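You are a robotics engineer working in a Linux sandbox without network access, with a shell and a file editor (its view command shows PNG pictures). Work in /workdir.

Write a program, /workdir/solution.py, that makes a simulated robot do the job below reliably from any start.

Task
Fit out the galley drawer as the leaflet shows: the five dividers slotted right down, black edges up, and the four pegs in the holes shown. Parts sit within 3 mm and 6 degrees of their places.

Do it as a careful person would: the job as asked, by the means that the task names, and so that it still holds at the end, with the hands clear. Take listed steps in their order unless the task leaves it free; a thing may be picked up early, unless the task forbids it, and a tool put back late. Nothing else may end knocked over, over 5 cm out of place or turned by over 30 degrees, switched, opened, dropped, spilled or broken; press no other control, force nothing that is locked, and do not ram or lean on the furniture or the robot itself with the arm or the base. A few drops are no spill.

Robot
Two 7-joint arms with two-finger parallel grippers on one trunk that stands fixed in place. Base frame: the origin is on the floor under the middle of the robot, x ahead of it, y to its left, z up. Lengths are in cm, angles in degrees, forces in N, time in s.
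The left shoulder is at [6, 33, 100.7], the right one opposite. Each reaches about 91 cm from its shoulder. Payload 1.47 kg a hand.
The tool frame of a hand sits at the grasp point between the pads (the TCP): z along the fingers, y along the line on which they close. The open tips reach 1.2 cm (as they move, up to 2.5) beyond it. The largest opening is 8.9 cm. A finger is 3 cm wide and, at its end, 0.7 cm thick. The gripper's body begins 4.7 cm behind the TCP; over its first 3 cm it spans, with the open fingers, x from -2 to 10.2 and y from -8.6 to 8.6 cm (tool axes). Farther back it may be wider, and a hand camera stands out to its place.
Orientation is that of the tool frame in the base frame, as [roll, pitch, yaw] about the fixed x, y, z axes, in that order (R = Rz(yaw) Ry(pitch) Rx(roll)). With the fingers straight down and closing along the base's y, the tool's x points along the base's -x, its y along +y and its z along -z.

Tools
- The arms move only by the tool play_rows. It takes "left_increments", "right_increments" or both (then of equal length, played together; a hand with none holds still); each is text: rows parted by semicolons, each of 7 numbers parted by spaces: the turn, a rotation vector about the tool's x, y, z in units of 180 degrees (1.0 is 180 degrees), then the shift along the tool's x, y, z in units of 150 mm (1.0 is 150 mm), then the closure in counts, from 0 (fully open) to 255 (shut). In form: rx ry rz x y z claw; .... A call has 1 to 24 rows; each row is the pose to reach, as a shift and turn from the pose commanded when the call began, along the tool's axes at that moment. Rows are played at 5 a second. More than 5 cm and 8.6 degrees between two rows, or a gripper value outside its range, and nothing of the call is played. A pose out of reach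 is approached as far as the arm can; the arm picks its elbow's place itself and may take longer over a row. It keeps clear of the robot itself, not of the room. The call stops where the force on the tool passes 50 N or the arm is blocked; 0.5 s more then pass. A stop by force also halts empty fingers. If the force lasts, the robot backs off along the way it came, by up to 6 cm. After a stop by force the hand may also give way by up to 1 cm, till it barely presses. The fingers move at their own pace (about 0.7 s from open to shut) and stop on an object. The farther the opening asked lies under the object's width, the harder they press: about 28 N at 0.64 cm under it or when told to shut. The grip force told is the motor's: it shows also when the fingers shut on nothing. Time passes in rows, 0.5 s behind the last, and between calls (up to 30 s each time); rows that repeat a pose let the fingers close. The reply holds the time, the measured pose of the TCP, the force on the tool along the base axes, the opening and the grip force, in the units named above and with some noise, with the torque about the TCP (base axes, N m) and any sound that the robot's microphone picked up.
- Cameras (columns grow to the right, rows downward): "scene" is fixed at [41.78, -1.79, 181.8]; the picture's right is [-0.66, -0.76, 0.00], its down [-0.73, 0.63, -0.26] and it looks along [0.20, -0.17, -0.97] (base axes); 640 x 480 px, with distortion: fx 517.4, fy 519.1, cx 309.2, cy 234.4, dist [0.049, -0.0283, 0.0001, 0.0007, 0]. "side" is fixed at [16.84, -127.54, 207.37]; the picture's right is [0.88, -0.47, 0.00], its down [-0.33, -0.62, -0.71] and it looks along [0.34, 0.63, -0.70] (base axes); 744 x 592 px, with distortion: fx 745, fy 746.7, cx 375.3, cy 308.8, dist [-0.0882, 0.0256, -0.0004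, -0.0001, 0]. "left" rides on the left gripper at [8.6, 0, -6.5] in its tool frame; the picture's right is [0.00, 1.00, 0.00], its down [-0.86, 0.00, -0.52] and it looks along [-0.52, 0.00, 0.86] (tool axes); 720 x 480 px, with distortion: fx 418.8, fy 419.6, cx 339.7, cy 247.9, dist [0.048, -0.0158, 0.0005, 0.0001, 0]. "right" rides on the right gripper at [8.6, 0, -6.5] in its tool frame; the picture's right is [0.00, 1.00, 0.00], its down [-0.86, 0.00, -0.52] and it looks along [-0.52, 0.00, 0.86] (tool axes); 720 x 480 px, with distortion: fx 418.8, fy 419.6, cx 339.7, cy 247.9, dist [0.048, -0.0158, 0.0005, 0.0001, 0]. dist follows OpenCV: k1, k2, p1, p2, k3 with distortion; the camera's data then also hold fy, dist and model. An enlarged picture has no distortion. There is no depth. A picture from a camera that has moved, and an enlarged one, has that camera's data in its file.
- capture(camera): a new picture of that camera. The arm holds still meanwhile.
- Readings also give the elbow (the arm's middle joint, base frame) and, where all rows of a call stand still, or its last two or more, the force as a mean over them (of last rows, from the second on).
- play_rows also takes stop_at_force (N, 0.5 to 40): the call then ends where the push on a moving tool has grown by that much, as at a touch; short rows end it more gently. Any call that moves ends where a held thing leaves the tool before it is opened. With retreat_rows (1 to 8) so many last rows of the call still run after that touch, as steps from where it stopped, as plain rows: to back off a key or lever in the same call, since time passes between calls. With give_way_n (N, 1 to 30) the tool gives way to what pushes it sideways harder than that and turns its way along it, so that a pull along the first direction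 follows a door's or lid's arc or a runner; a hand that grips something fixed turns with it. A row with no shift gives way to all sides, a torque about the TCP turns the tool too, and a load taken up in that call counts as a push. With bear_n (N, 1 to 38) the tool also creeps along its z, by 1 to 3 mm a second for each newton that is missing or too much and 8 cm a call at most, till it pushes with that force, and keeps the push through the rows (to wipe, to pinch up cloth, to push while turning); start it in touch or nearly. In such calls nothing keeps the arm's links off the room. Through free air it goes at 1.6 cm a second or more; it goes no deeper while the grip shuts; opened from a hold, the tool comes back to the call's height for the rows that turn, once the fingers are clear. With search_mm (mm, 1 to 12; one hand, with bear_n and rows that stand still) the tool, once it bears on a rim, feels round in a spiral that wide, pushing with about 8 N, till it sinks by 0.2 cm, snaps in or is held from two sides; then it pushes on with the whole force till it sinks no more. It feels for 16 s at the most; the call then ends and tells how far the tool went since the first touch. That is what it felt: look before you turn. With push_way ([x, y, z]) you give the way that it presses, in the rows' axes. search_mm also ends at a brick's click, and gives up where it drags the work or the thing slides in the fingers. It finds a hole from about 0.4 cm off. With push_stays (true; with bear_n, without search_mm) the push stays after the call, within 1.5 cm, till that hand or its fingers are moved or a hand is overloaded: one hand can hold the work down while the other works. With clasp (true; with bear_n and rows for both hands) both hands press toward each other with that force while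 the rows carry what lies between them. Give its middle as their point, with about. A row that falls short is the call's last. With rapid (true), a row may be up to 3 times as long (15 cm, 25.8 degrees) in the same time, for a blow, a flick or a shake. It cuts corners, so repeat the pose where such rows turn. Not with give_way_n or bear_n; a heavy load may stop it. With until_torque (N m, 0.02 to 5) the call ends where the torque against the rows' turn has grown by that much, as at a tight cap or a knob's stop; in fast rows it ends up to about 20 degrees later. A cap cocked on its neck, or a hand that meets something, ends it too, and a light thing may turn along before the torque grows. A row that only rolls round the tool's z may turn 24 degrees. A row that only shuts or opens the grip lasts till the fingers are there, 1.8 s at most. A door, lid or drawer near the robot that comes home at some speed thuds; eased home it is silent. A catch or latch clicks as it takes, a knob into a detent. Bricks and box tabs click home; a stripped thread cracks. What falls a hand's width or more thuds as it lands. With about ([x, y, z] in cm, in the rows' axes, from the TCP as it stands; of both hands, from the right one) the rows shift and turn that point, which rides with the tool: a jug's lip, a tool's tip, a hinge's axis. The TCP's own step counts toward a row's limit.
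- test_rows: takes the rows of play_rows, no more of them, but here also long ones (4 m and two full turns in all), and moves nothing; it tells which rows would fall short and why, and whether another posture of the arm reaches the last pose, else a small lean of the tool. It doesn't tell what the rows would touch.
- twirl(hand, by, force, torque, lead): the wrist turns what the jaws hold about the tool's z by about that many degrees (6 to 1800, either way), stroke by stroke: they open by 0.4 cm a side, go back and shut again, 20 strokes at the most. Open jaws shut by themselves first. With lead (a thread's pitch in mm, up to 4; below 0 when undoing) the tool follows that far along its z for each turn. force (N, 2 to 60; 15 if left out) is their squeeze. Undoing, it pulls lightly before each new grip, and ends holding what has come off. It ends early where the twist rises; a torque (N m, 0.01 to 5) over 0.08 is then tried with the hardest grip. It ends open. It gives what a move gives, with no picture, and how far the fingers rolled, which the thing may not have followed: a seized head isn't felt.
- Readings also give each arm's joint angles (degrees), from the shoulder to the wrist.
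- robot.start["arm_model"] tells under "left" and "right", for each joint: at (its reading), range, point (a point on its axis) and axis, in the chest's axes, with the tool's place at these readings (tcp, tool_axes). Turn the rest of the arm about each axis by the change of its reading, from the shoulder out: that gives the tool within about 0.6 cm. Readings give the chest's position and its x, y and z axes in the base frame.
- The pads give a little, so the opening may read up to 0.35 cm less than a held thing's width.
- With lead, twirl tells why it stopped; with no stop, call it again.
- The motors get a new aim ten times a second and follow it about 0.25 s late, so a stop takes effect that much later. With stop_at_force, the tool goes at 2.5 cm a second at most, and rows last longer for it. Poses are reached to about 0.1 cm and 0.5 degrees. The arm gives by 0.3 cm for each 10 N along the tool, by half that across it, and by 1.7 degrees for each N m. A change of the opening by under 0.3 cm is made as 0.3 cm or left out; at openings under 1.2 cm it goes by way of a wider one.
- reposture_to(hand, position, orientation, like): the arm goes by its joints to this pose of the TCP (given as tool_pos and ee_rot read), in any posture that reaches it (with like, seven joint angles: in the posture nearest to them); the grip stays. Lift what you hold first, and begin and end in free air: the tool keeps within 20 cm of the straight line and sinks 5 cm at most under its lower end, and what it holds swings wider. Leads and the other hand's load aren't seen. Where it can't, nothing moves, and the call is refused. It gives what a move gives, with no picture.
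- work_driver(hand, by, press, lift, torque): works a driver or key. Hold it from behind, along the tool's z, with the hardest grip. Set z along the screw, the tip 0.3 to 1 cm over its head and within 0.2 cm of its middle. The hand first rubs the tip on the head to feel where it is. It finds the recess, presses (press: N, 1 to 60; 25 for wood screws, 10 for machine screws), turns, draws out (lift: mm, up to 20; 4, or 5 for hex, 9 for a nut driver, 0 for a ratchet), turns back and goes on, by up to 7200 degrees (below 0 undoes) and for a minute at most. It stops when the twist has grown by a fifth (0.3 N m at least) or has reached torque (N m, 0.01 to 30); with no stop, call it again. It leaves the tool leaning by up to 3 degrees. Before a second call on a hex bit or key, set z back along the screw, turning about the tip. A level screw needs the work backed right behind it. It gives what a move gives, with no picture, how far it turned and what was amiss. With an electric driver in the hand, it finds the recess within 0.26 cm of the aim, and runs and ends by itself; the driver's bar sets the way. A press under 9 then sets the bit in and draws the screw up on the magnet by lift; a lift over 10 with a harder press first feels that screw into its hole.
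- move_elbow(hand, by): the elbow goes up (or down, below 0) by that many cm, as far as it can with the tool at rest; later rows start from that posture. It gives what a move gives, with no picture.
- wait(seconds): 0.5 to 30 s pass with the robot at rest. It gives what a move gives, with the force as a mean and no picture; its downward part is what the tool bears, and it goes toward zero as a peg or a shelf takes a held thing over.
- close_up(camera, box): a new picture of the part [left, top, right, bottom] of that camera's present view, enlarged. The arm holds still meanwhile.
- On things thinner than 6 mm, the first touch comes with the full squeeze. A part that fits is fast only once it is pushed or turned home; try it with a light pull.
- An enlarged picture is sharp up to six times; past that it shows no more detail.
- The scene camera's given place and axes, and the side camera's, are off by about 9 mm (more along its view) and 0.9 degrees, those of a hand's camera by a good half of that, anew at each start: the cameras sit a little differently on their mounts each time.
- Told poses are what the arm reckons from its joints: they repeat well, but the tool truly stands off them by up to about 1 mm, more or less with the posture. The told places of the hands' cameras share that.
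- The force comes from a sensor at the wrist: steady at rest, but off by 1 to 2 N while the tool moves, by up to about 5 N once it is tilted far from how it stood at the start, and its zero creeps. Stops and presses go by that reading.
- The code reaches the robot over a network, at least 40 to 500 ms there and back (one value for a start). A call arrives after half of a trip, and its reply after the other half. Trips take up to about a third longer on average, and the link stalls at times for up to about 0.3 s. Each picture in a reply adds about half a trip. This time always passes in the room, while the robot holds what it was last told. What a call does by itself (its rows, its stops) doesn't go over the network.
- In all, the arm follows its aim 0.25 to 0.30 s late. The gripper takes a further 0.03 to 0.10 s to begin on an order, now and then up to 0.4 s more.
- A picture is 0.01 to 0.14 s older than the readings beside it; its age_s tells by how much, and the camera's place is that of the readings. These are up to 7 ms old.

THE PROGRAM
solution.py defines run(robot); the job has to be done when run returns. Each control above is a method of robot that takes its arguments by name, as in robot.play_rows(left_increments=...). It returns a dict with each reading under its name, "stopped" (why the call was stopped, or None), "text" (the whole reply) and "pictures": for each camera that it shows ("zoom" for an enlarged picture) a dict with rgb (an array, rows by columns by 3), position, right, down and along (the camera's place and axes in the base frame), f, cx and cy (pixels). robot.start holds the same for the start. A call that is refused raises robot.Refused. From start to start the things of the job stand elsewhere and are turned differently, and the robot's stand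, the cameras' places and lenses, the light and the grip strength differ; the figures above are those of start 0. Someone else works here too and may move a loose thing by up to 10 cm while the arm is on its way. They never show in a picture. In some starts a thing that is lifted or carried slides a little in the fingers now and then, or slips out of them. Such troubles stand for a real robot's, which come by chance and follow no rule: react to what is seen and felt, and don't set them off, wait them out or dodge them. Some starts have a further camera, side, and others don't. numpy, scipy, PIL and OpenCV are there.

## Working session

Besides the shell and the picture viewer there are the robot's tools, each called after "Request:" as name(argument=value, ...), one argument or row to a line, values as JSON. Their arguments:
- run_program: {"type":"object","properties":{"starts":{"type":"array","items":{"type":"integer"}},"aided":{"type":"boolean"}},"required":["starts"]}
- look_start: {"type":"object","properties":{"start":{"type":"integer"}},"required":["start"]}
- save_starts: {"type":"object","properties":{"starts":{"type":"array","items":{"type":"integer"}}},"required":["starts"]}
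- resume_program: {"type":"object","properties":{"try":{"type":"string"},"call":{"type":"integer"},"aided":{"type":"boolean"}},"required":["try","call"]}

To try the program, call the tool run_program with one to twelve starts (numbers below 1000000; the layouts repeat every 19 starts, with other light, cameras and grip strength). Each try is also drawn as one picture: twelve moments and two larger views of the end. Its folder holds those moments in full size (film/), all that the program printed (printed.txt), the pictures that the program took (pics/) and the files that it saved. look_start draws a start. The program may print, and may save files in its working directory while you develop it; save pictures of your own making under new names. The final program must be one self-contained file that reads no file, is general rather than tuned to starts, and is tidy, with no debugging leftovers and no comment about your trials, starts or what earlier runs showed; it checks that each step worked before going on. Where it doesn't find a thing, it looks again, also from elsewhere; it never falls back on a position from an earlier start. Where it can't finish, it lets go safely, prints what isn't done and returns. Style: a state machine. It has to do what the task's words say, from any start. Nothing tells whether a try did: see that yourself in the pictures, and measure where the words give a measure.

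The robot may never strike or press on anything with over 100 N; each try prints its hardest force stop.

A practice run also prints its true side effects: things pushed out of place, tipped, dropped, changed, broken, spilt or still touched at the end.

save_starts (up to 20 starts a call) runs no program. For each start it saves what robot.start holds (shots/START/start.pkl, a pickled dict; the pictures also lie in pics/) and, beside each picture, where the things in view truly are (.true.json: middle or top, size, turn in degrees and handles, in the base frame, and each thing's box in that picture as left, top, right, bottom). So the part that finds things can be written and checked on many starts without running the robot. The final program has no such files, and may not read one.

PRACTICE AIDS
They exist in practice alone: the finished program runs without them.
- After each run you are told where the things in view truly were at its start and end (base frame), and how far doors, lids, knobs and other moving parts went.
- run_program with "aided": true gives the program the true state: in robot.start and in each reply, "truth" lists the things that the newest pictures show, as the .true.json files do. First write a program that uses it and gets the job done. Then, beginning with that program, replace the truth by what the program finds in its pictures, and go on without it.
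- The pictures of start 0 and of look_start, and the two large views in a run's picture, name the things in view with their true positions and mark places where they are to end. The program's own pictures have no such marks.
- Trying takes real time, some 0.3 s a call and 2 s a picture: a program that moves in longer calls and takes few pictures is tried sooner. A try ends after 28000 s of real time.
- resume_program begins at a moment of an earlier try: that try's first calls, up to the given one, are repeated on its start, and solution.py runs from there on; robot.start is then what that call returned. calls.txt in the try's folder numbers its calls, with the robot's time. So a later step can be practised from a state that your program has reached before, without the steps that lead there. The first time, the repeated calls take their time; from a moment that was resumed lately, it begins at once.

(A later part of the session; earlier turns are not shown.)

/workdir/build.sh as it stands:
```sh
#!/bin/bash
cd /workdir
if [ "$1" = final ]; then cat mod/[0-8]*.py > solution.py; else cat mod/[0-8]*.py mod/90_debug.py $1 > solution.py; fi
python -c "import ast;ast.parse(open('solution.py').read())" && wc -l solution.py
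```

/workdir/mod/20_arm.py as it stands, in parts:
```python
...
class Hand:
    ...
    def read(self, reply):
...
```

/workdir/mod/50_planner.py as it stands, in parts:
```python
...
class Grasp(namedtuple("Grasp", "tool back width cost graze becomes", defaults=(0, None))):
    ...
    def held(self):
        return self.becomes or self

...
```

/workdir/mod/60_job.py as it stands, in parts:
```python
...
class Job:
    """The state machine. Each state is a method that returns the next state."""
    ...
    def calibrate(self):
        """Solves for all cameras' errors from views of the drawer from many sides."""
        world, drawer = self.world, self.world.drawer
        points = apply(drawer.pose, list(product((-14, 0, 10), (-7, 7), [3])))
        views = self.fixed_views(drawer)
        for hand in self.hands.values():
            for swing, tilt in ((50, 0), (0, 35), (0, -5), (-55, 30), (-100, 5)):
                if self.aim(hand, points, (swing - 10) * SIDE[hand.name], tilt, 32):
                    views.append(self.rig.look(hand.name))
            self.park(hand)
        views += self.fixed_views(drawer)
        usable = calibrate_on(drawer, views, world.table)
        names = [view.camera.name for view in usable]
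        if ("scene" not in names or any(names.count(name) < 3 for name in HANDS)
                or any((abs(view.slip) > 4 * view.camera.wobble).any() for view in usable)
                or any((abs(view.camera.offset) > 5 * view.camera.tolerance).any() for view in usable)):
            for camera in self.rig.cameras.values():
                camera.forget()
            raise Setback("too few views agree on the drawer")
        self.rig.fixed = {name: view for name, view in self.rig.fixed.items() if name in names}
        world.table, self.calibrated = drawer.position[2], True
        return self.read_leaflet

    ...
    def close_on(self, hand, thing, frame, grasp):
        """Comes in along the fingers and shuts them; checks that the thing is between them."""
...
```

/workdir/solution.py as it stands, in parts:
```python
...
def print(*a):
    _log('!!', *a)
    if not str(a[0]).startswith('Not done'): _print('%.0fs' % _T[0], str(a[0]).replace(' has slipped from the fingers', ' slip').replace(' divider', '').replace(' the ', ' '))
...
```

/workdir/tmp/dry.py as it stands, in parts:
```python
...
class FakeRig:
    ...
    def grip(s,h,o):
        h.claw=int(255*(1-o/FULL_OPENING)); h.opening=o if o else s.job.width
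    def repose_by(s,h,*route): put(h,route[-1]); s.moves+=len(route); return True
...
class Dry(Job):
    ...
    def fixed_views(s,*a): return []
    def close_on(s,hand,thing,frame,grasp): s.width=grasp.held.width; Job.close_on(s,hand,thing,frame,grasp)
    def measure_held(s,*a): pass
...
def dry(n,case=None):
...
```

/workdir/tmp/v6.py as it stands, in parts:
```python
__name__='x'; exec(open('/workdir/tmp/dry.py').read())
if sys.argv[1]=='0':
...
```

```bash
cd /workdir; cat mod/10_geometry.py mod/20_arm.py
```

```text
"""Fit out the galley drawer: three cross dividers, two comb dividers, then four pegs.

Things are found by scanning pictures for their patterns, and measured by fitting their edges.
The drawer serves to calibrate the cameras. A planner chooses hands and grasps, with a handover
where no single grasp serves both ends. The job itself is the state machine in class Job.

Lengths are in cm, angles in degrees, forces in N. Poses are 4 x 4 matrices in the base frame.
"""
from collections import namedtuple
from contextlib import suppress
from functools import cache
from itertools import chain, islice, permutations, product

import cv2
import numpy as np
from scipy.ndimage import gaussian_filter1d, map_coordinates
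from scipy.spatial import ConvexHull
from scipy.spatial.transform import Rotation

HANDS = ("left", "right")
OTHER = {"left": "right", "right": "left"}
SIDE = {"left": 1, "right": -1}
X, Y, Z = np.eye(3)
inverse = np.linalg.inv
length = np.linalg.norm


class Setback(Exception):
    """A step did not work; the state machine looks again and tries anew."""

    weight = 1


class DeadEnd(Setback):
    """No plan was found; another look seldom changes that."""

    weight = 5


class Slip(Setback):
    """A part has left the fingers near `spot`."""

    def __init__(self, part, spot):
        super().__init__(f"the {part.name} has slipped from the fingers")
        self.part, self.spot = part, spot


# ------------------------------------------------------------------------------------ geometry

def unit(v):
    return v / np.maximum(length(v, axis=-1, keepdims=True), 1e-12)


def dot(a, b):
    return (a * b).sum(-1)


def times(matrix, v):
    return (matrix @ np.asarray(v)[..., None])[..., 0]


def transposed(matrix):
    return np.swapaxes(matrix, -1, -2)


def spin(axis, angle):
    """Rotation matrices about unit axes; axes and angles broadcast."""
    angle = np.radians(angle)[..., None, None]
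    skew = np.cross(np.eye(3), np.asarray(axis, float)[..., None, :])
    return np.eye(3) + np.sin(angle) * skew + (1 - np.cos(angle)) * (skew @ skew)


def angle_about(axis, a, b):
    """The turn about `axis` that brings a towards b."""
    return np.degrees(np.arctan2(dot(axis, np.cross(a, b)),
                                 dot(a, b) - dot(a, axis) * dot(b, axis)))


def angle_between(a, b):
    return np.degrees(np.arccos(np.clip(dot(unit(a), unit(b)), -1, 1)))


def pose(rotation=np.eye(3), position=(0, 0, 0)):
    rotation, position = np.asarray(rotation, float), np.asarray(position, float)
    result = np.zeros(np.broadcast_shapes(rotation.shape[:-2], position.shape[:-1]) + (4, 4))
    result[..., :3, :3], result[..., :3, 3], result[..., 3, 3] = rotation, position, 1
    return result


def apply(frame, points):
    """Points of a frame in that frame's parent; for a stack of frames, one set for each."""
    origin = frame[:, None, :3, 3] if frame.ndim > 2 else frame[:3, 3]
    return np.asarray(points, float) @ transposed(frame[..., :3, :3]) + origin


def shifted(frame, by):
    return pose(position=by) @ frame


def twist(x):
    """The pose for a shift (x[:3]) and a rotation vector (x[3:]), or a stack of them."""
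    return pose(spin(unit(x[..., 3:]), length(x[..., 3:], axis=-1)), x[..., :3])


def untwist(frame):
    return np.r_[frame[:3, 3], Rotation.from_matrix(frame[:3, :3]).as_rotvec(degrees=True)]


def apart(a, b, shift, turn):
    """Whether two poses differ by more than this."""
    between = untwist(inverse(a) @ b)
    return length(between[:3]) > shift or length(between[3:]) > turn


def frame_along(axis, beside=Z):
    """Axes whose z is `axis` and whose x is as near to `beside` as can be."""
    z = unit(np.asarray(axis, float))
    y = unit(np.cross(z, beside + np.array([1e-4, 0, 2e-4])))
    return np.stack([np.cross(y, z), y, z], -1)


class Boxes:
    """A set of oriented boxes: the shape of a thing, of a hand or of all that is in the way."""

    def __init__(self, frames=np.zeros((0, 4, 4)), halves=np.zeros((0, 3))):
        self.frames, self.halves = frames, halves

    @classmethod
    def spanning(cls, *spans):
        """Boxes from (x0, x1, y0, y1, z0, z1)."""
        spans = np.array(spans, float).reshape(-1, 3, 2)
        return cls(pose(position=spans.mean(2)), abs(spans[..., 1] - spans[..., 0]) / 2)

    def __add__(self, other):
        return Boxes(np.concatenate([self.frames, other.frames]),
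                     np.concatenate([self.halves, other.halves]))

    def at(self, frame):
        return Boxes(frame @ self.frames, self.halves)

    def corners(self):
        local = np.array(list(product((-1, 1), repeat=3))) * self.halves[:, None]
        return local @ transposed(self.frames[:, :3, :3]) + self.frames[:, None, :3, 3]

    def edge_points(self, count):
        ends = self.corners()[:, [(k, k | bit) for k in range(8) for bit in (1, 2, 4) if not k & bit]]
        return np.linspace(ends[:, :, 0], ends[:, :, 1], count).reshape(-1, 3)

    def gaps(self, others, poses=np.eye(4)[None], enough=3.0):
        """For each pose of these boxes their least gap to `others`, counted up to `enough`."""
        least = np.full(len(poses), enough)
        into = inverse(others.frames)
        for first in range(0, len(poses), 500):
            frames = poses[first:first + 500, None] @ self.frames
            middles = np.tensordot(frames[..., 3], into[:, :3], (2, 2))
            apart = length(np.maximum(abs(middles) - others.halves, 0), axis=-1)
            p, i, j = np.nonzero(apart < length(self.halves, axis=1)[:, None] + enough)
            mine = transposed((into[j] @ frames[p, i])[:, :3, :3])
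            crossed = np.cross(mine[:, :, None], np.eye(3)).reshape(-1, 9, 3)
            axes = np.concatenate([mine, np.broadcast_to(np.eye(3), mine.shape), unit(crossed)], 1)
            split = (abs(times(axes, middles[p, i, j])) - times(abs(axes), others.halves[j])
                     - times(abs(axes @ transposed(mine)), self.halves[i]))
            split[length(axes, axis=2) < 0.5] = -np.inf
            np.minimum.at(least, first + p, split.max(1))
        return least

    def gap(self, others, enough=3.0):
        return self.gaps(others, enough=enough)[0]

    def hide(self, eye, points, shrink=0.04):
        """Which of the points lie behind a box as seen from `eye`."""
        into = inverse(self.frames)
        start = into[:, :3, :3] @ np.ascontiguousarray(points.T) + into[:, :3, 3:]
        way = times(into, np.r_[eye, 1])[:, :3, None] - start + 1e-9
        halves = np.copysign(self.halves[..., None] - shrink, way)
        enter, leave = ((-halves - start) / way).max(1), ((halves - start) / way).min(1)
        return ((enter < leave) & (leave > 0) & (leave < 1)).any(0)


POINT = Boxes.spanning(np.zeros(6))


# ---------------------------------------------------------------------------------------- robot

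FULL_OPENING = 8.88
CAMERA_MOUNT = pose(spin(Z, 90) @ spin(X, -31.15), (8.63, 0, -6.46))


def tip_depth(opening):
    """How far the fingertips reach beyond the TCP."""
    return 5.5 * np.sqrt(1 - ((opening / 2 - 0.9) / 5.5) ** 2) - 2.99


def hand_shape(width, play=0.0):
    """The gripper, its camera and the flange in the tool frame, as it opens by `play`."""
    tip, back = tip_depth(width), tip_depth(width + play)
    inner, outer = width / 2, (width + play) / 2
    spans = [(-2.5, 2.5, -4.8, 4.8, -7.7, -4.6), (-5.6, 4.4, -5.3, 5.3, -12.5, -7.7),
             (-4, 4, -5.1, 5.1, -18, -12.5), (-6.9, 4.4, -5.5, 5.5, -28, -18),
             (6.2, 10.4, -2, 2, -10.5, -4.7), (3, 8, -1, 1, -16, -9)]
    for s in (-1, 1):
        spans += [(-half, half, s * inner, s * out, low, high) for half, out, low, high in (
            (1.5, inner + 0.7, back - 1, tip), (1.5, outer + 0.75, back - 4, back),
            (0.8, outer + 1.5, back - 4, back - 0.7), (1.5, outer + 2.4, back - 7, tip - 3.9),
            (1, outer + 3.3, back - 7, tip - 4.9), (0.8, max(6.4, outer + 4.2), -9.5, tip - 5.7))]
    return Boxes.spanning(*spans)


def tool_axes(heading, tilt, roll=0):
    """Fingers leaning by `tilt` from straight down towards `heading`; with no roll, camera on top."""
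    return spin(Z, heading) @ spin(Y, -np.asarray(tilt)) @ spin(X, 180) @ spin(Z, roll)


class Arm:
    """Kinematics of one arm, as screws about its joint axes at zero angles."""

    EASY = np.array([20, 10, 0, 110, 0, 60, 20.0])
    STRAIN = 1 / np.array([90, 120, 70, np.inf, 90, 90, 130])

    def __init__(self, start, hand):
        model = start["arm_model"][hand]
        frame = pose(np.array(start["chest axes"]).T, start["chest position"])
        self.range = np.array(model["range"])
        self.axes, self.points = [], []
        for angle, point, axis in zip(model["at"], model["point"], model["axis"]):
            point, axis = apply(frame, point), unit(frame[:3, :3] @ axis)
            self.axes.append(axis)
            self.points.append(point)
            back = spin(axis, -angle)
            frame = pose(back, point - back @ point) @ frame
        axes = Rotation.from_matrix(np.array(model["tool_axes"]).T).as_matrix()
        self.home = frame @ pose(axes, model["tcp"])
        self.shoulder, self.elbow, self.wrist = (self.points[i] for i in (0, 3, 4))
        self.span = length(self.elbow - self.shoulder) + length(self.wrist - self.elbow)
        self.wrist_in_tool = apply(inverse(self.home), self.wrist)

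    def links(self, joints):
        frames = [np.eye(4)]
        for axis, point, angle in zip(self.axes, self.points, np.asarray(joints, float).T):
            turn = spin(axis, angle)
            frames.append(frames[-1] @ pose(turn, point - turn @ point))
        return frames[1:]

    def tool(self, joints):
        return self.links(joints)[-1] @ self.home

    def shape(self, joints):
        """Upper arm, forearm and wrist."""
        links = self.links(joints)
        elbow, wrist = apply(links[2], self.elbow), apply(links[4], self.wrist)
        flange = apply(links[6] @ self.home, self.wrist_in_tool * Z)
        shape = Boxes()
        for a, b, link, half in ((self.shoulder, elbow, 3, (9, 7, 6)),
                                 (elbow, wrist, 5, (9, 6.5, 5)), (wrist, flange, 5, (6, 5, 4.5))):
            frame = pose(frame_along(b - a, links[link][:3, :3] @ self.axes[link]), (a + b) / 2)
            shape += Boxes(frame[None], np.array([half + length(b - a) / 2 * Z]))
        return shape

    def slack(self, tools):
        """How far the arm could still stretch at these tool poses; below 0 is out of reach."""
        axis = tools[..., :3, 2]
        way = self.shoulder - tools[..., :3, 3] - self.wrist_in_tool[2] * axis
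        across = length(np.cross(way, axis), axis=-1) - length(self.wrist_in_tool[:2])
        return self.span - np.hypot(dot(way, axis), across)

    def postures(self, tool, near=None):
        """Joint angles that reach a tool pose, by a sweep of the last joint; the easiest first."""
        axes, shoulder, elbow = self.axes, self.shoulder, self.elbow
        motion = tool @ inverse(self.home)
        q7 = np.arange(-170, 171.0, 2)
        undo = spin(axes[6], -q7)
        wrist = apply(motion, self.points[6] + undo @ (self.wrist - self.points[6])) - shoulder
        upper, fore = shoulder - elbow, self.wrist - elbow
        bend = (dot(upper, upper) + dot(fore, fore) - dot(wrist, wrist)) / (
            2 * length(upper) * length(fore))
        q7, undo, wrist, bend = (v[abs(bend) < 1] for v in (q7, undo, wrist, bend))
        link6 = motion[:3, :3] @ undo
        q4 = (angle_about(axes[3], fore, upper) - np.degrees(np.arccos(bend))) % 360
        turn4 = spin(axes[3], q4)
        bent, line = turn4 @ fore - upper, unit(wrist)
        aim = spin(unit(np.cross(bent, line)), angle_between(bent, line))
        axis5, axis6 = aim @ turn4 @ axes[4], link6 @ axes[5]
        along = dot(axis5, line) * dot(axis6, line)
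        a, b = dot(axis5, axis6) - along, dot(np.cross(line, axis5), axis6)
        cosine = -along / np.maximum(np.hypot(a, b), 1e-9)
        found = []
        for swing, lift in product((1, -1), repeat=2):
            swivel = np.arctan2(b, a) + swing * np.arccos(np.clip(cosine, -1, 1))
            link3 = spin(line, np.degrees(swivel)) @ aim
            rest = transposed(link3 @ turn4) @ link6
            q5 = angle_about(axes[4], axes[5], rest @ axes[5])
            q6 = -angle_about(axes[5], axes[4], transposed(rest) @ axes[4])
            q2 = lift * angle_between(link3 @ axes[2], axes[2])
            turn2 = spin(axes[1], q2)
            q1 = angle_about(axes[0], turn2 @ axes[2], link3 @ axes[2])
            rest = transposed(spin(axes[0], q1) @ turn2) @ link3
            q3 = angle_about(axes[2], axes[1], rest @ axes[1])
            found.append(np.stack([q1, q2, q3, q4, q5, q6, q7], 1)[abs(cosine) < 1])
        found = np.concatenate(found)
        room = np.minimum(found - self.range[:, 0], self.range[:, 1] - found)
        cost = (((found - self.EASY) * self.STRAIN) ** 2).sum(1) + np.exp(-room / 8).sum(1) * 3
        if near is not None:
            cost += (((found - near) / 120) ** 2).sum(1)
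        order = np.argsort(cost)
        return found[order[room[order].min(1) > 6]]


class Hand:
    """An arm with its gripper, as last read, and the part that it holds."""

    def __init__(self, name, start):
        self.name, self.arm = name, Arm(start, name)
        self.claw = 0
        self.part = self.hold = None
        self.read(start)

    def read(self, reply):
        angles, position, joints, self.opening, force = (
            reply[f"{self.name}_{key}"]
            for key in ("ee_rot", "tool_pos", "joint angles", "grip_width", "ft_force"))
        self.tool = pose(Rotation.from_euler("xyz", angles, degrees=True).as_matrix(), position)
        self.joints, self.force = np.array(joints), np.array(force)
        if self.part:
            self.part.pose = self.tool @ self.hold

    def take(self, part):
        """Notes where in the fingers the part is."""
        self.part, self.hold = part, inverse(self.tool) @ part.pose

    def shape(self):
        """The hand and what it holds, in the tool frame."""
        return hand_shape(self.opening) + (self.part.shape.at(self.hold) if self.part else Boxes())

    def boxes(self):
        return self.arm.shape(self.joints) + hand_shape(self.opening).at(self.tool)


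class Rig:
    """The robot's controls."""

    def __init__(self, robot):
        self.robot = robot
        self.hands = {name: Hand(name, robot.start) for name in HANDS}
        self.cameras = {name: Camera(name) for name in {*robot.start["pictures"], *HANDS}}
        self.fixed = {name: View(self.cameras[name], picture, Boxes())
                      for name, picture in sorted(robot.start["pictures"].items())
                      if name not in HANDS}

    def command(self, control, **arguments):
        held = {hand: hand.part.position for hand in self.hands.values() if hand.part}
        reply = getattr(self.robot, control)(**arguments)
        for hand in self.hands.values():
            hand.read(reply)
        for hand, last in held.items():
            if hand.opening < 0.3:
                part, hand.part = hand.part, None
                raise Slip(part, (last + part.position) / 2)
        return reply

    def settle(self):
        self.command("wait", seconds=0.5)

    def look(self, camera, points=None):
        """A new view; with `points` a fixed camera's picture is enlarged around them."""
        shape = sum((hand.boxes() for hand in self.hands.values()), Boxes())
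        if points is None:
            picture = self.robot.capture(camera=camera)["pictures"][camera]
        else:
            whole = self.fixed[camera]
            pixels = whole.project(points)
            low = np.clip(pixels.min(0) - 15, 0, whole.size - 100)
            high = np.clip(pixels.max(0) + 15, low + 100, whole.size)
            box = [int(value) for value in (*low, *high)]
            picture = self.robot.close_up(camera=camera, box=box)["pictures"]["zoom"]
        return View(self.cameras[camera], picture, shape)

    def play(self, hand, steps, **options):
        """Plays twists from the present pose as rows; tells whether all were played."""
        text = ";".join(" ".join(f"{value:.6f}" for value in np.r_[step[3:] / 180, step[:3] / 15])
                        + f" {hand.claw}" for step in steps)
        return not self.command("play_rows", **{f"{hand.name}_increments": text}, **options)["stopped"]

    def grip(self, hand, opening):
        """Drives the fingers towards an opening; returns the one that they reach."""
        hand.claw = int(round(255 * (1 - np.clip(opening / FULL_OPENING, 0, 1))))
        self.play(hand, [np.zeros(6)])
        return hand.opening

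    def slide(self, hand, goal, step=1.5, touch=None, **options):
        """Moves straight to a pose, `step` cm a row; tells whether nothing stopped it."""
        way = untwist(inverse(hand.tool) @ goal)
        if length(way[3:]) < 0.2:
            way[3:] = 0
        count = int(max(length(way[:3]) / step, length(way[3:]) / (3 * step))) + 1
        poses = [twist(way * k / count) for k in range(count + 1)]
        if touch:
            options["stop_at_force"] = touch
        return all(self.play(hand, [untwist(inverse(poses[k]) @ p) for p in poses[k + 1:k + 25]],
                             **options) for k in range(0, count, 24))

    def repose(self, hand, joints):
        """Moves the joints straight to a posture, in short legs; tells whether the tool got there."""
        path = hand.arm.tool(np.linspace(hand.joints, joints, 9))[:, :3, 3]
        swing, middle = abs(joints - hand.joints).max(), (hand.joints + joints) / 2
        if (swing > 75 or length(path - np.linspace(path[0], path[-1], 9), axis=1).max() > 12
                or path[:, 2].min() < path[[0, -1], 2].min() - 3):
            return self.repose_by(hand, middle, joints)
        tool = hand.arm.tool(joints)
        angles = Rotation.from_matrix(tool[:3, :3]).as_euler("xyz", degrees=True)
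        try:
            self.command("reposture_to", hand=hand.name, position=tool[:3, 3].tolist(),
                         orientation=angles.tolist(), like=joints.tolist())
        except self.robot.Refused:
            if swing > 20:
                return self.repose_by(hand, middle, joints)
            self.slide(hand, tool, 1.0, touch=15)
        return not apart(tool, hand.tool, 1, 3)

    def repose_by(self, hand, *route):
        """Goes through postures; gives up where the arm strays from them."""
        return (all(self.repose(hand, joints) and abs(joints - hand.joints).max() < 10
                    for joints in route[:-1]) and self.repose(hand, route[-1]))
```

```bash
cd /workdir; sed -i 's/any((abs(view.slip) > 4 \* view.camera.wobble)/any((abs(view.slip) > 6 * view.camera.wobble)/' mod/60_job.py
python - <<'EOF'
s=open('tmp/dry.py').read()
s=s.replace("h.opening=o if o else s.job.width","h.opening=s.job.width if getattr(s.job,'closing',0) else o; return h.opening")
s=s.replace("s.width=grasp.held.width; Job.close_on(s,hand,thing,frame,grasp)","s.width=grasp.held.width; s.closing=1; Job.close_on(s,hand,thing,frame,grasp); s.closing=0")
open('tmp/dry.py','w').write(s)
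EOF
(bash tmp/rd > tmp/rd.out 2>&1 &) ; sleep 570; cat tmp/rd.out; wc -l tmp/o1 tmp/o2
```

```text
31 5 comb drawer [71.7 0.8 81.] t90 ax[0.5 -0.9 0.] | rL5c12 H ok JUMP57 m7 2s
34 5 comb table [71.9 -10.3 76.1] t88 ax[1. -0.1 0.] | *comlUc14 H ok DRAG[-0.1 -1.4] rL5c11 H ok m17 4s
62 10 comb table [72.4 -21.1 76.1] t39 ax[1. 0. 0.] | *comrUc3 ok DRAG[12. 0.6] rS2tc24 H H ok m19 3s
2 0 cros table [72. 8.7 76.5] t16 ax[1. -0. -0.] | DRAG[0. 3.] lS2c6 ok m6 4s
50 8 cros table [75.1 31.3 77.9] t41 ax[1. 0. -0.] | DRAG[2.1 2.2] lS1c5 ok m6 5s
99 16 cros table [74.5 12.2 76.1] t38 ax[1. 0.1 0.] | *crolUc2 ok DRAG[3. 0.2] lS3c12 ok m10 6s
30 5 peg drawer [68.5 -2.3 77.8] t58 ax[-0.6 0.6 0.5] | *comlL1c3 SET_DOWN lL2tc7 ok *comlL1c3 ok rest[74.7 39.2 78.3] t0 m12 49s
double 8 single 67 of 114
  57 tmp/o1
  57 tmp/o2
 114 total
```

```bash
cd /workdir; cat mod/30_things.py
```

```text
# --------------------------------------------------------------------------------------- things

# Edge samples in a thing's frame. `rise` points to the side on which `channel` is higher.
Edges = namedtuple("Edges", "point along rise channel")
# A way to rest on the table: the pose over a spot of it, the tolerances of that pose, and the
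# marks (x, y, z, cue, weight) by which a scan knows it, tried at these turns about the vertical.
Stance = namedtuple("Stance", "rest play marks turns")
FLAT_PLAY = (1.5, 1.5, 0.001, 0.001, 0.001, 5)


def line(a, b, rise, channel, spacing=0.8):
    a, b = np.array(a, float), np.array(b, float)
    count = max(3, round(length(b - a) / spacing))
    along = unit(b - a)
    return [(point, along, rise, channel) for point in a + np.outer(np.arange(0.5, count) / count, b - a)]


def ring(count):
    return spin(Z, np.arange(count) * 360 / count) @ X


def outline(span, eye, channel):
    """The silhouette of a box whose surroundings are higher in `channel`."""
    bounds, samples = np.reshape(span, (3, 2)), []
    for (i, j), (m, n) in product(((0, 1), (1, 2), (2, 0)), product((0, 1), repeat=2)):
        normals = np.eye(3)[[i, j]] * [[2 * m - 1], [2 * n - 1]]
        ends = bounds.T.copy()
        ends[:, i], ends[:, j] = bounds[i, m], bounds[j, n]
        middle, reach = ends.mean(0), (ends[1] - ends[0]) / 2
        if np.prod(normals @ (eye - middle)) < 0 and length(reach) > 0.2:
            reach *= 1 - 0.08 / length(reach)
            samples += line(middle - reach, middle + reach, normals.sum(0), channel)
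    return samples


def marks(xs, ys, zs, cue, weight):
    """A grid of marks that share `weight`."""
    grid = list(product(xs, ys, zs))
    return [(*point, cue, weight / len(grid)) for point in grid]


class Thing:
    name = "thing"
    shape = Boxes()
    stances = ()
    alike = pose()[None]
    hides_own_edges = False
    EXCESS = 0.12   # how far its boxes may stand out beyond it

    def __init__(self, frame, play=None):
        self.pose, self.play = frame, play or self.stances[0].play
        self.agreement = None

    @property
    def position(self):
        return self.pose[:3, 3]

    def boxes(self):
        return self.shape.at(self.pose)

    def look_alikes(self):
        """Its pose, and those that a scan cannot tell from it."""
        return [self.pose]

    def screens(self, things):
        """The boxes that may hide its edges."""
        return joined({*things, self} - (set() if self.hides_own_edges else {self}))

    def freedom(self, play=None):
        """How it may stand off its supposed pose: a level pivot, and tolerances of a twist there."""
        along = self.pose[:3, 0 if abs(self.pose[2, 0]) < 0.7 else 2]
        return pose(spin(Z, angle_about(Z, X, along)), self.position), np.array(play or self.play)


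def joined(things):
    return sum((thing.boxes() for thing in things), Boxes())


def table_top(height):
    return Boxes.spanning((47, 140, -100, 100, 0, height))


class Drawer(Thing):
    """Origin on the table under the box; x towards the divider end, y towards the back."""

    name = "drawer"
    hides_own_edges = True
    INNER, OUTER, FLOOR, RIM = (16, 10.8), (17.2, 12), 1.6, 6.8
    HOLES = tuple(product((-13.5, -10, -6.5), (-8, -4, 0, 4, 8)))
    CROSS_GROOVES, COMB_GROOVES = (-2, 4, 10), (-3.6, 3.6)
    shape = Boxes.spanning((-17.2, 17.2, -12, 12, 0, FLOOR), (-17.2, 17.2, 10.8, 12, FLOOR, RIM),
                           (-17.2, 17.2, -12, -10.8, FLOOR, RIM), (16, 17.2, -12, 12, FLOOR, RIM),
                           (-17.2, -16, -12, 12, FLOOR, RIM), (-18, 18, -13.5, -12, 0, 7.8),
                           (-2, 2, -14.2, -13.5, 2, 6))
    stances = [Stance(pose(), FLAT_PLAY,
                      marks((-13.5, -10, -6.5), (-8, -4, 0, 4, 8), [FLOOR], "dark", 0.5)
                      + marks(range(-15, 16, 5), [-12.75], [7.8], "dark", 0.2)
                      + marks((-14.8, -4, 5, 14.5), (-9.4, 2, 9.4), [FLOOR], "pale", 0.4)
                      + marks(range(-15, 16, 6), (-11.4, 11.4), [RIM], "pale", -0.3)
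                      + marks((-16.6, 16.6), (-8, 0, 8), [RIM], "pale", -0.2),
                      np.arange(0, 360, 2.5))]

    def edges(self, eye):
        (a, b), (outer_a, outer_b), floor, rim = self.INNER, self.OUTER, self.FLOOR, self.RIM
        samples = [((*hole, floor) + 0.5 * way, np.cross(Z, way), way, "blue")
                   for hole in self.HOLES for way in ring(8)]
        samples += line((1 - a, outer_b, rim), (a - 1, outer_b, rim), -Y, "red", 1.2)
        for s in (-1, 1):
            samples += line((1 - a, s * b, floor), (a - 1, s * b, floor), s * Y + Z, "warm", 1.2)
            samples += line((s * a, 1 - b, floor), (s * a, b - 1, floor), s * X + Z, "warm", 1.2)
            if s * eye[1] < b - 2:
                samples += line((1 - a, s * b, rim), (a - 1, s * b, rim), s * Y, "red", 1.2)
            if s * eye[0] < a - 2:
                samples += line((s * a, 1 - b, rim), (s * a, b - 1, rim), s * X, "red", 1.2)
            samples += line((s * outer_a, -b, rim), (s * outer_a, b, rim), -s * X, "red", 1.2)
        return samples


class Leaflet(Thing):
    """Origin on the table under the middle of its lower edge; x away from the reader."""

    name = "leaflet"
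    HALF_WIDTH, HEIGHT = 21, 29.7
    SHEET = pose(spin(Y, 30))
    shape = (Boxes.spanning((-0.3, 1, -21.3, 21.3, 0, 30)).at(SHEET)
             + Boxes.spanning((0, 16, -21.3, 21.3, 0, 1)))
    stances = [Stance(pose(), FLAT_PLAY, marks([0.3], range(-18, 19, 6), [0.6], "pale", 0.4)
                      + marks([-1.2], range(-18, 19, 6), [0.6], "pale", -0.4)
                      + [mark for up in (3, 8, 13) for y, weight in ((20.3, 0.2), (22.2, -0.2))
                         for mark in marks([up * 0.577], (-y, y), [up], "pale", weight)],
                      range(0, 360, 3))]

    def edges(self, eye):
        foot, head = (apply(self.SHEET, up * Z) for up in (0, self.HEIGHT))
        side = self.HALF_WIDTH * Y
        return (line(foot - side, foot + side, -head, "warm", 1.5)
                + line(foot + side, head + side, Y, "warm", 1.5)
                + line(foot - side, head - side, -Y, "warm", 1.5))


class Board(Thing):
    """The rack in which the dividers of one kind stand, one slot for each."""

    name = "parts board"
    HEIGHT = 1.8

    def __init__(self, frame, kind):
        super().__init__(frame, FLAT_PLAY)
        self.kind, half = kind, kind.HALF_LENGTH + 0.2
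        self.shape = Boxes.spanning((*kind.BOARD, 0, self.HEIGHT), *(
            (-half, half, y - 0.35, y + 0.35, 0.4, self.HEIGHT) for y in self.slots(kind)))

    @staticmethod
    def slots(kind):
        return 5 * (np.arange(kind.COUNT) - (kind.COUNT - 1) / 2)

    def holds(self, divider):
        x, y, _ = apply(inverse(self.pose), divider.position)
        return abs(x) < 1.5 and abs(y - self.slots(self.kind)).min() < 0.7

    def edges(self, eye):
        samples = outline((*self.kind.BOARD, 0, self.HEIGHT), eye, "light")
        for y, s in product(self.slots(self.kind), (-1, 1)):
            ends = [(x * self.kind.HALF_LENGTH, y + 0.35 * s, self.HEIGHT) for x in (-1, 1)]
            samples += line(*ends, s * Y, "red")
        return samples


class Shade(Thing):
    """The dark gap between a hand's pads, in the tool frame; edges in it cannot be trusted."""

    shape = Boxes.spanning((-1.3, 1.3, -1.5, 1.5, -4, 1.3))


class Part(Thing):
    """A thing to be fitted; origin in its middle, z up as it sits in the drawer."""

    LOOSE_PLAY = (0.4, 0.4, 0.4, 4, 4, 4)

    def __init__(self, frame, play=None):
        super().__init__(frame, play)
        self.seat = None

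    @property
    def upright(self):
        return self.pose[2, 2] > 0.98


def divider_stances(strips, half_length):
    xs = [x for a, b in strips for x in np.linspace(a + 0.4, b - 0.4, round((b - a) / 1.4))]
    gaps = [(b + c) / 2 for (_, b), (c, _) in zip(strips, strips[1:])]
    pattern = (marks(xs, [0], [5.4], "dark", 1)
               + marks((-half_length - 1, half_length + 1), [0], [5.4], "dark", -0.2)
               + marks(xs[::2], (-1.2, 1.2), [5.4], "dark", -0.3))
    if gaps:
        pattern += marks(gaps, [0], [5.4], "dark", -0.15)
    return [Stance(pose(position=2.9 * Z), (1.5, 0.4, 0.05, 0.5, 0.1, 2), pattern, range(0, 180, 2))]


class Divider(Part):
    """x along its length, z towards the black edge."""

    THICKNESS = 0.6
    ENTRY, HOVER = 5.2, 0.8
    STRIPS = NOTCHES = NOTCH_SPAN = ()
    HALF_LENGTH = 0
    LOOSE_PLAY = (0.5, 0.3, 0.3, 4, 1.5, 1.5)
    RESTS = spin(X, [0, 90, 180, 270])

    def ridge(self):
        """The ends of its highest long line; the middle of its upper face where it lies flat."""
        y, z = self.pose[2, 1:3]
        spot = np.array([0, 0.3 * np.sign(y), 2.5 * np.sign(z) * (abs(z) > 0.15)])
        return apply(self.pose, spot + np.outer((-1, 1), self.HALF_LENGTH * X))

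    def edges(self, eye):
        face, end, foot = 0.3 * np.sign(eye[1]), self.HALF_LENGTH, -1 if self.upright else -2.4
        # From the side of the foot, the wood hides all of a black strip but its near rim.
        black = sorted((1.07 * face, -1.07 * face if eye[2] > 2.5 else face))
        samples = [sample for a, b in self.STRIPS
                   for sample in outline((a, b, *black, 2.38, 2.51), eye, "red")]
        if abs(unit(eye)[1]) > 0.25:
            cuts = [(x + side, *self.NOTCH_SPAN) for x in self.NOTCHES for side in (-0.35, 0.35)]
            for x, low, high in cuts + [(-end, foot, 2.2), (end, foot, 2.2)]:
                samples += line((x, face, max(low, foot)), (x, face, high), X, "light", 0.6)
            for y in () if self.upright else (face, -face) if unit(eye)[2] < -0.3 else [face]:
                samples += line((-end, y, -2.5), (end, y, -2.5), Z, "light")
        return samples


class Cross(Divider):
    name = "cross divider"
    COUNT = 3
    HALF_LENGTH = 11.25
    NOTCHES, NOTCH_SPAN = (-3.6, 3.6), (0, 2)
    BOARD = (-12.5, 12.5, -7.5, 7.5)
    STRIPS = ((-11.25, -4.17), (-3.03, 3.03), (4.17, 11.25))
    shape = Boxes.spanning((-11.25, 11.25, -0.3, 0.3, -2.5, 2.5))
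    stances = divider_stances(STRIPS, HALF_LENGTH)
    alike = pose(spin(Z, [0, 180]))


class Comb(Divider):
    """The end at +x goes into the drawer's end wall."""

    name = "comb divider"
    COUNT = 2
    HALF_LENGTH = 10
    STRIPS = ((-10, 10),)
    NOTCHES, NOTCH_SPAN = (-8.38, -2.38, 3.62), (-2, 0)
    BOARD = (-11.5, 11.5, -11, 5)
    shape = Boxes.spanning((-10, 10, -0.3, 0.3, -2.5, 2.5))
    stances = divider_stances(STRIPS, HALF_LENGTH)

    def look_alikes(self):
        return [self.pose, self.pose @ pose(spin(Z, 180))]


def peg_stance(tilt, height, play, cue="orange"):
    axis = spin(Y, tilt) @ Z
    pattern = [(along * axis[0], aside, round(height + along * axis[2]), cue, 0.1)
               for along, aside in product((-2.5, -1.2, 0, 1.2, 2.5), (-0.3, 0.3))]
    return Stance(pose(spin(Y, tilt), height * Z), play, pattern, range(0, 360, 10) if tilt else [0])


class Peg(Part):
    """The pin is at -z."""

    name = "peg"
    COUNT = 4
    ENTRY, HOVER = 1.0, 0.4
    THICKNESS, EXCESS = 2.0, 0.5
    RESTS = spin(Y, [90, -90])
    shape = Boxes.spanning((-1, 1, -1, 1, -2.5, 3.5), (-0.5, 0.5, -0.5, 0.5, -3.5, -2.5))
    alike = pose(spin(Z, np.arange(0, 360, 15)))
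    stances = [peg_stance(0, 4.1, (0.8, 0.8, 0.6, 0.5, 0.5, 0.1)),
               peg_stance(90, 1, (1, 0.6, 0.03, 0.1, 0.3, 10)),
               peg_stance(90, 2.7, (1, 0.6, 0.1, 0.1, 1, 10))]
    # Groups of stances in which it may come to rest in or on the drawer.
    tumbles = [[peg_stance(90, 2.6, (1, 0.6, 0.1, 0.1, 1, 10), "rust")]] + [
        [peg_stance(tilt, height, (0.7, 0.7, 0.7, 14, 14, 14), "rust") for height in heights]
        for tilt, heights in ((0, (7, 11)), (25, (3.5, 5)), (50, (3, 4.5, 6.5)),
                              (72, (2, 3.5, 5, 7)), (90, (4, 6, 8)))]
    # Rims of the turned profile: radius, height, slope of the surface normal above and below.
    RIMS = ((0.73, 3.5, 90, 45), (1, 3.23, 45, 0), (1, -2.5, 0, -90), (0.5, -3.38, 0, -45),
            (0.38, -3.5, -45, -90))

    def edges(self, eye):
        samples, heading, away = [], angle_about(Z, X, eye), max(length(eye[:2]), 1e-6)
        for radius, low, high in ((1, -2.3, 3.1), (0.5, -3.35, -2.55)):
            for s in (-1, 1) if away > 1.5 else ():
                out = spin(Z, heading + s * np.degrees(np.arccos(radius / away))) @ X
                samples += line(radius * out + low * Z, radius * out + high * Z, -out, "orange", 0.3)
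        for (radius, z, *slopes), out in product(self.RIMS, ring(24)):
            point = radius * out + z * Z
            normals = [out * np.cos(s) + Z * np.sin(s) for s in np.radians(slopes)]
            if np.prod(normals @ (eye - point)) < 0:
                samples.append((point, np.cross(Z, out), -np.sum(normals, 0), "orange"))
        return [sample for sample in samples if not self.under_shoulder(sample[0], eye)]

    def look_alikes(self):
        end_for_end = pose(spin(Y, 180), Z)
        return [self.pose] + [self.pose @ end_for_end] * (not self.upright or self.play[4] > 1)

    def ridge(self):
        return apply(self.pose, [-2.5 * Z, 3.5 * Z]) + frame_along(self.pose[:3, 2])[:, 0]

    def stood_like(self, goal):
        """The pose with the pin's tip as at `goal`, turned no more than is needed to stand upright."""
        lean = angle_between(self.pose[:3, 2], goal[:3, 2])
        axes = self.pose[:3, :3] if lean < 1.5 else frame_along(goal[:3, 2], self.pose[:3, 0])
        return pose(axes, apply(goal, -3.5 * Z) + 3.5 * axes[:, 2])

    @staticmethod
    def under_shoulder(point, eye):
        """Whether the body covers a point of the pin, or lies behind it."""
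        if point[2] > -2.52:
            return False
        return length((point + (eye - point) * (-2.5 - point[2]) / (eye[2] - point[2]))[:2]) < 1.1


class PegFace(Peg):
    """The rim of the end face that a peg turns to the eye: that of its head, or of its pin."""

    def edges(self, eye):
        radius, z = (0.73, 3.5) if eye[2] > 0 else (0.44, -3.45)
        return [(radius * out + z * Z, np.cross(Z, out), out, "light") for out in ring(16)]


class Seat:
    """A place in the drawer for a kind of part; `frame` is the part's pose in the drawer's."""

    PLAY = (0.15, 0.15, 0.4, 1, 1, 0.4)

    def __init__(self, kind, x, y):
        self.kind = kind
        self.frame = pose(spin(Z, 90 * (kind is Cross)), (x, y, Drawer.FLOOR + 2.5))

    def holds(self, part, drawer):
        """Whether a part sits here; it can seem lower than the floor allows, but not be so."""
        goal = drawer.pose @ self.frame
        miss = np.maximum(part.position - goal[:3, 3], (-np.inf, -np.inf, 0))
        turned = self.kind is not Peg and abs(dot(part.pose[:3, 0], goal[:3, 1])) > 0.06
        return (type(part) is self.kind and length(miss) < 0.3 and not turned
                and angle_between(part.pose[:3, 2], Z) < 5)

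    def __str__(self):
        return "{} at ({:g}, {:g}) in the drawer".format(self.kind.name, *self.frame[:2, 3])


def divider_seats():
    return ([Seat(Cross, x, 0) for x in reversed(Drawer.CROSS_GROOVES)]
            + [Seat(Comb, 6.38, y) for y in reversed(Drawer.COMB_GROOVES)])
```

```bash
cd /workdir; ./build.sh final; awk 'length>100{c++} length>105{d++} length>110{e++} END{print c,d,e}' solution.py; python -m pyflakes solution.py 2>&1 | head; python - <<'EOF'
import ast,re
s=open('solution.py').read(); t=ast.parse(s)
names=set()
for n in ast.walk(t):
    if isinstance(n,(ast.FunctionDef,ast.ClassDef)): names.add(n.name)
    if isinstance(n,ast.Assign):
        for x in n.targets:
            for y in ast.walk(x):
                if isinstance(y,ast.Name): names.add(y.id)
                if isinstance(y,ast.Attribute): names.add(y.attr)
for n in sorted(names):
    if len(re.findall(r'\b'+n+r'\b',s))<2: print('unused',n)
for n in ast.walk(t):
    if isinstance(n,ast.Attribute) and isinstance(n.ctx,ast.Store):
        if not any(isinstance(m,ast.Attribute) and m.attr==n.attr and isinstance(m.ctx,ast.Load) for m in ast.walk(t)): print('attr only stored',n.attr)
EOF
awk 'length>100{print FILENAME":"FNR": "$0}' mod/[0-8]*.py; sed -n 300,325p mod/60_job.py
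```

```text
2560 solution.py
65 18 6
python3.13: No module named pyflakes
unused __add__
unused __str__
attr only stored force
mod/10_geometry.py:146:         ends = self.corners()[:, [(k, k | bit) for k in range(8) for bit in (1, 2, 4) if not k & bit]]
mod/20_arm.py:28:     """Fingers leaning by `tilt` from straight down towards `heading`; with no roll, camera on top."""
mod/20_arm.py:199:         return not self.command("play_rows", **{f"{hand.name}_increments": text}, **options)["stopped"]
mod/20_arm.py:220:         """Moves the joints straight to a posture, in short legs; tells whether the tool got there."""
mod/30_things.py:15:     return [(point, along, rise, channel) for point in a + np.outer(np.arange(0.5, count) / count, b - a)]
mod/30_things.py:70:         """How it may stand off its supposed pose: a level pivot, and tolerances of a twist there."""
mod/30_things.py:197:     return [Stance(pose(position=2.9 * Z), (1.5, 0.4, 0.05, 0.5, 0.1, 2), pattern, range(0, 180, 2))]
mod/30_things.py:263:     return Stance(pose(spin(Y, tilt), height * Z), play, pattern, range(0, 360, 10) if tilt else [0])
mod/30_things.py:293:                 samples += line(radius * out + low * Z, radius * out + high * Z, -out, "orange", 0.3)
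mod/30_things.py:309:         """The pose with the pin's tip as at `goal`, turned no more than is needed to stand upright."""
mod/40_vision.py:59:         return ((pixels > 4) & (pixels < self.size - 5)).all(-1) & (self.explained[row, column] == 0)
mod/40_vision.py:75:                 cv2.fillConvexPoly(mask, cv2.convexHull(np.ascontiguousarray(pixels.round(), np.int32)), 1)
mod/40_vision.py:252:     """Moves a thing, within its freedom, to where most edge samples lie on steps; tells how many."""
mod/40_vision.py:306:             self.planes[name, height] = (total / np.maximum(count, min(2, len(self.views)))).astype(np.float32)
mod/40_vision.py:351:         found.append(ends[seen & (span > 4) & (span < 24) & (abs(np.diff(ends[..., 2])[:, 0]) < 0.6 * span)])
mod/40_vision.py:354:     scores = sum(view.contrast(ends) for view in views) * np.sqrt(length(ends[:, 1] - ends[:, 0], axis=1))
mod/40_vision.py:380:                 thing = kind(pose(axes, ends.mean(0) + 2.5 * width - 0.3 * axes[:, 1] * np.sign(axes[2, 1])),
mod/40_vision.py:397:         crossing = isinstance(thing, Divider) and abs(dot(thing.pose[:3, 0], other.pose[:3, 0])) < 0.8
mod/40_vision.py:453:             worth += view.support(view.visible_edges(face, joined(others)), face.pose[None], 0.08)[0]
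mod/40_vision.py:462:         kinds = [kind for kind in family if sum(type(thing) is kind for thing in things) < kind.COUNT]
mod/40_vision.py:497:         warmth(holes, shift).mean() + warmth(walls, shift).mean() - 2 * warmth(floor, shift).mean()))
mod/50_planner.py:69:         for (heading, contact, width), tilt, roll in product(walls, (-35, -18, 0, 18, 35), (0, 180)):
mod/50_planner.py:78:             tool = pads_at(tool_axes(0, tilt, roll), (x, 0, 2.5 - depth + inset * cosine), inset, 0.6)
mod/50_planner.py:114:                 yield pads_at(axes, z * Z + aside * axes[:, 0], 0.55, 2), 2, 1.5 + max(z - 2, 0), 0.35
mod/50_planner.py:137:         (pads_at(tool_axes(0, -side * tilt, roll), side * (kind.HALF_LENGTH - 1.5) * X, 1.2, 0.6), 0.6, 2)
mod/50_planner.py:208:         return [part for part in self.parts if (abs(apply(into, part.position)[:2]) < Drawer.OUTER).all()]
mod/50_planner.py:219:             self.outline = ConvexHull(joined(self.things()).corners()[..., :2].reshape(-1, 2)).equations
mod/50_planner.py:237:         return others.hide(part.position + 1000 * Z, part.boxes().edge_points(40) + 0.3 * Z, 0.1).any()
mod/50_planner.py:251:                 new = min(boards, key=lambda board: length(board.position - (old or boards)[0].position))
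mod/50_planner.py:276:         return len(ends) and hand.arm.shape(ends[length(ends - joints, axis=1).argmin()]).gap(obstacles) > 0
mod/50_planner.py:305:                     found.append(Access(costs[k, n] + grasp.cost, hand, grasp, frames[k], joints, play))
mod/50_planner.py:321:         """The accesses by which a hand can put a part in a seat; none if a loose part is in the way."""
mod/50_planner.py:354:         They serve the seat; or, with `relay`, they let the giver take the part back in a way that does.
mod/50_planner.py:381:         """The easiest plan to bring a part from `frame` to a seat, with handovers if need be, or None."""
mod/50_planner.py:400:             first, frame = self.direct_pickup(peg, picks, stage), self.world.drawer.pose @ stage.frame
mod/50_planner.py:407:         """A plan that lays a part down, if need be where it can be taken anew for a seat; or None."""
mod/50_planner.py:423:             (apply(board.pose, [(0, sum(board.kind.BOARD[2:]) / 2, board.HEIGHT)]), board) for board in world.boards]
mod/50_planner.py:438:                     for access in self.accesses(hand, part, shifted(frame, fall * Z), PICK_PLAY, [grasp], 0.1))
mod/50_planner.py:440:                      if not seat or self.pickup(part, shifted(access.frame, -fall * Z), seat)), None)
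mod/50_planner.py:457:         level = Thing(pose(spin(Z, angle_about(Z, X, ridge[1] - ridge[0])), ridge.mean(0)), FLAT_PLAY)
mod/50_planner.py:466:                 room = [POINT.gaps(others, shifted(spots, shift + 3 * Z), 4.0).mean() for shift in (0 * Z, by)]
mod/50_planner.py:496:         moves = np.array(list(product((0, -2, -3.5, -5, -6.5, -8), range(-4, 5, 2), range(-14, 15, 7))))
mod/50_planner.py:503:             sources = (part.pose @ part.alike)[:, None] @ np.array([grasp.tool for grasp in options])
mod/50_planner.py:506:                 picks.append(reach_cost(hand.arm, sources).min(0) + [grasp.cost for grasp in options])
mod/50_planner.py:570:                 if ready is not None and self.can_slide(taker, ready, frame @ theirs.tool, obstacles):
mod/50_planner.py:575:         ways = np.array(list(product(range(-180, 180, 15), range(-20, 61, 10), (0.8, 1, 1.2, 1.45))))
mod/50_planner.py:594:         """Whether the straight move of the joints is clear, and keeps a held part over the table."""
mod/60_job.py:37:         """Brings an arm to the first of these postures with a clear way; tells whether any had one."""
mod/60_job.py:40:                 route = [] if abs(goal - hand.joints).max() < 1.5 else self.planner.route(hand, goal)
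mod/60_job.py:53:         postures = [self.planner.posture(hand, tool, obstacles, near) for near in (like, hand.joints)]
mod/60_job.py:91:         """Views from high above, each wished as (hand, x, y, swing, tilt), as far as they can be had."""
mod/60_job.py:195:                 or any((abs(view.camera.offset) > 5 * view.camera.tolerance).any() for view in usable)):
mod/60_job.py:215:             leaflet.pose = (search(Leaflet, [view], world.table, [world.drawer], 6, [1.5]) or leaflet).pose
mod/60_job.py:255:         return [seat for seat in self.seats if all(part.seat is not seat for part in self.world.parts)]
mod/60_job.py:258:         return [part for part in self.world.parts if type(part) is kind and part.seat not in self.seats]
mod/60_job.py:280:             if self.shoves < self.MOST_SHOVES and any(self.plan_shove(part, seats[0]) for part in parts):
mod/60_job.py:312:         gaps = {other: other.boxes().gap(part.boxes(), 9) for other in self.world.parts if other.seat}
mod/60_job.py:318:                 self.plan = next(filter(None, (self.planner.pickup_by_rest(other) for other in others)), None)
mod/60_job.py:340:         if apart(hand.tool, frame @ grasp.back, 4, 20) or not self.rig.slide(hand, frame @ grasp.back):
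mod/60_job.py:344:         if self.rig.slide(hand, goal, 0.4, touch=8) or not apart(goal, hand.tool, 1.3 * grasp.graze, 5):
mod/60_job.py:430:         return self.grasp._replace(tool=tool, back=tool @ inverse(self.grasp.tool) @ self.grasp.back)
mod/60_job.py:449:         freedom = pad, np.array((1, 0.2, 0.8, 8, 10, 5) if hand.opening > 3 else (1.2, 0.05, 0.8, 0.3, 10, 0.3))
mod/60_job.py:456:                 best = max(best, (trust * seen.worth, seen.share, part.pose), key=lambda trial: trial[0])
mod/60_job.py:460:         if not fit(views, {part: freedom, **{thing: thing.freedom() for thing in others}}, things, 0.25)[part].good:
mod/60_job.py:536:             self.rig.slide(hand, shifted(above, (goal[2, 3] - 0.1 - part.position[2]) * Z), 0.15, touch=8)
        if not self.plan and part.boxes().gap(world.drawer.boxes(), 9) < 8:
            for dragging, move in product((False, True), self.planner.drawer_moves()):
                world.slide_drawer(move.goal)
                helps = self.planner.drag(part) if dragging else self.plan_pickup([part], seat)
                world.slide_drawer(start)
                if helps:
                    self.plan, self.lost_at = move, part.position
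                    break
        return self.plan is not None

    def plan_clearing(self, part):
        """Plans to take out again a part that hems a loose one in; the combs lock the crosses."""
        gaps = {other: other.boxes().gap(part.boxes(), 9) for other in self.world.parts if other.seat}
        near = {type(other) for other in gaps if gaps[other] < 3.2}
        for kind in (Peg, Comb, Cross):
            others = [other for other in sorted(gaps, key=gaps.get) if type(other) is kind
                      and (gaps[other] < 3.2 or kind is Comb and Cross in near)]
            if others:
                self.plan = next(filter(None, (self.planner.pickup_by_rest(other) for other in others)), None)
                return self.plan is not None
        return False

    def plan_drawer_move(self, goal):
        self.plan = self.planner.drawer_move(goal)
        return self.plan is not None
```

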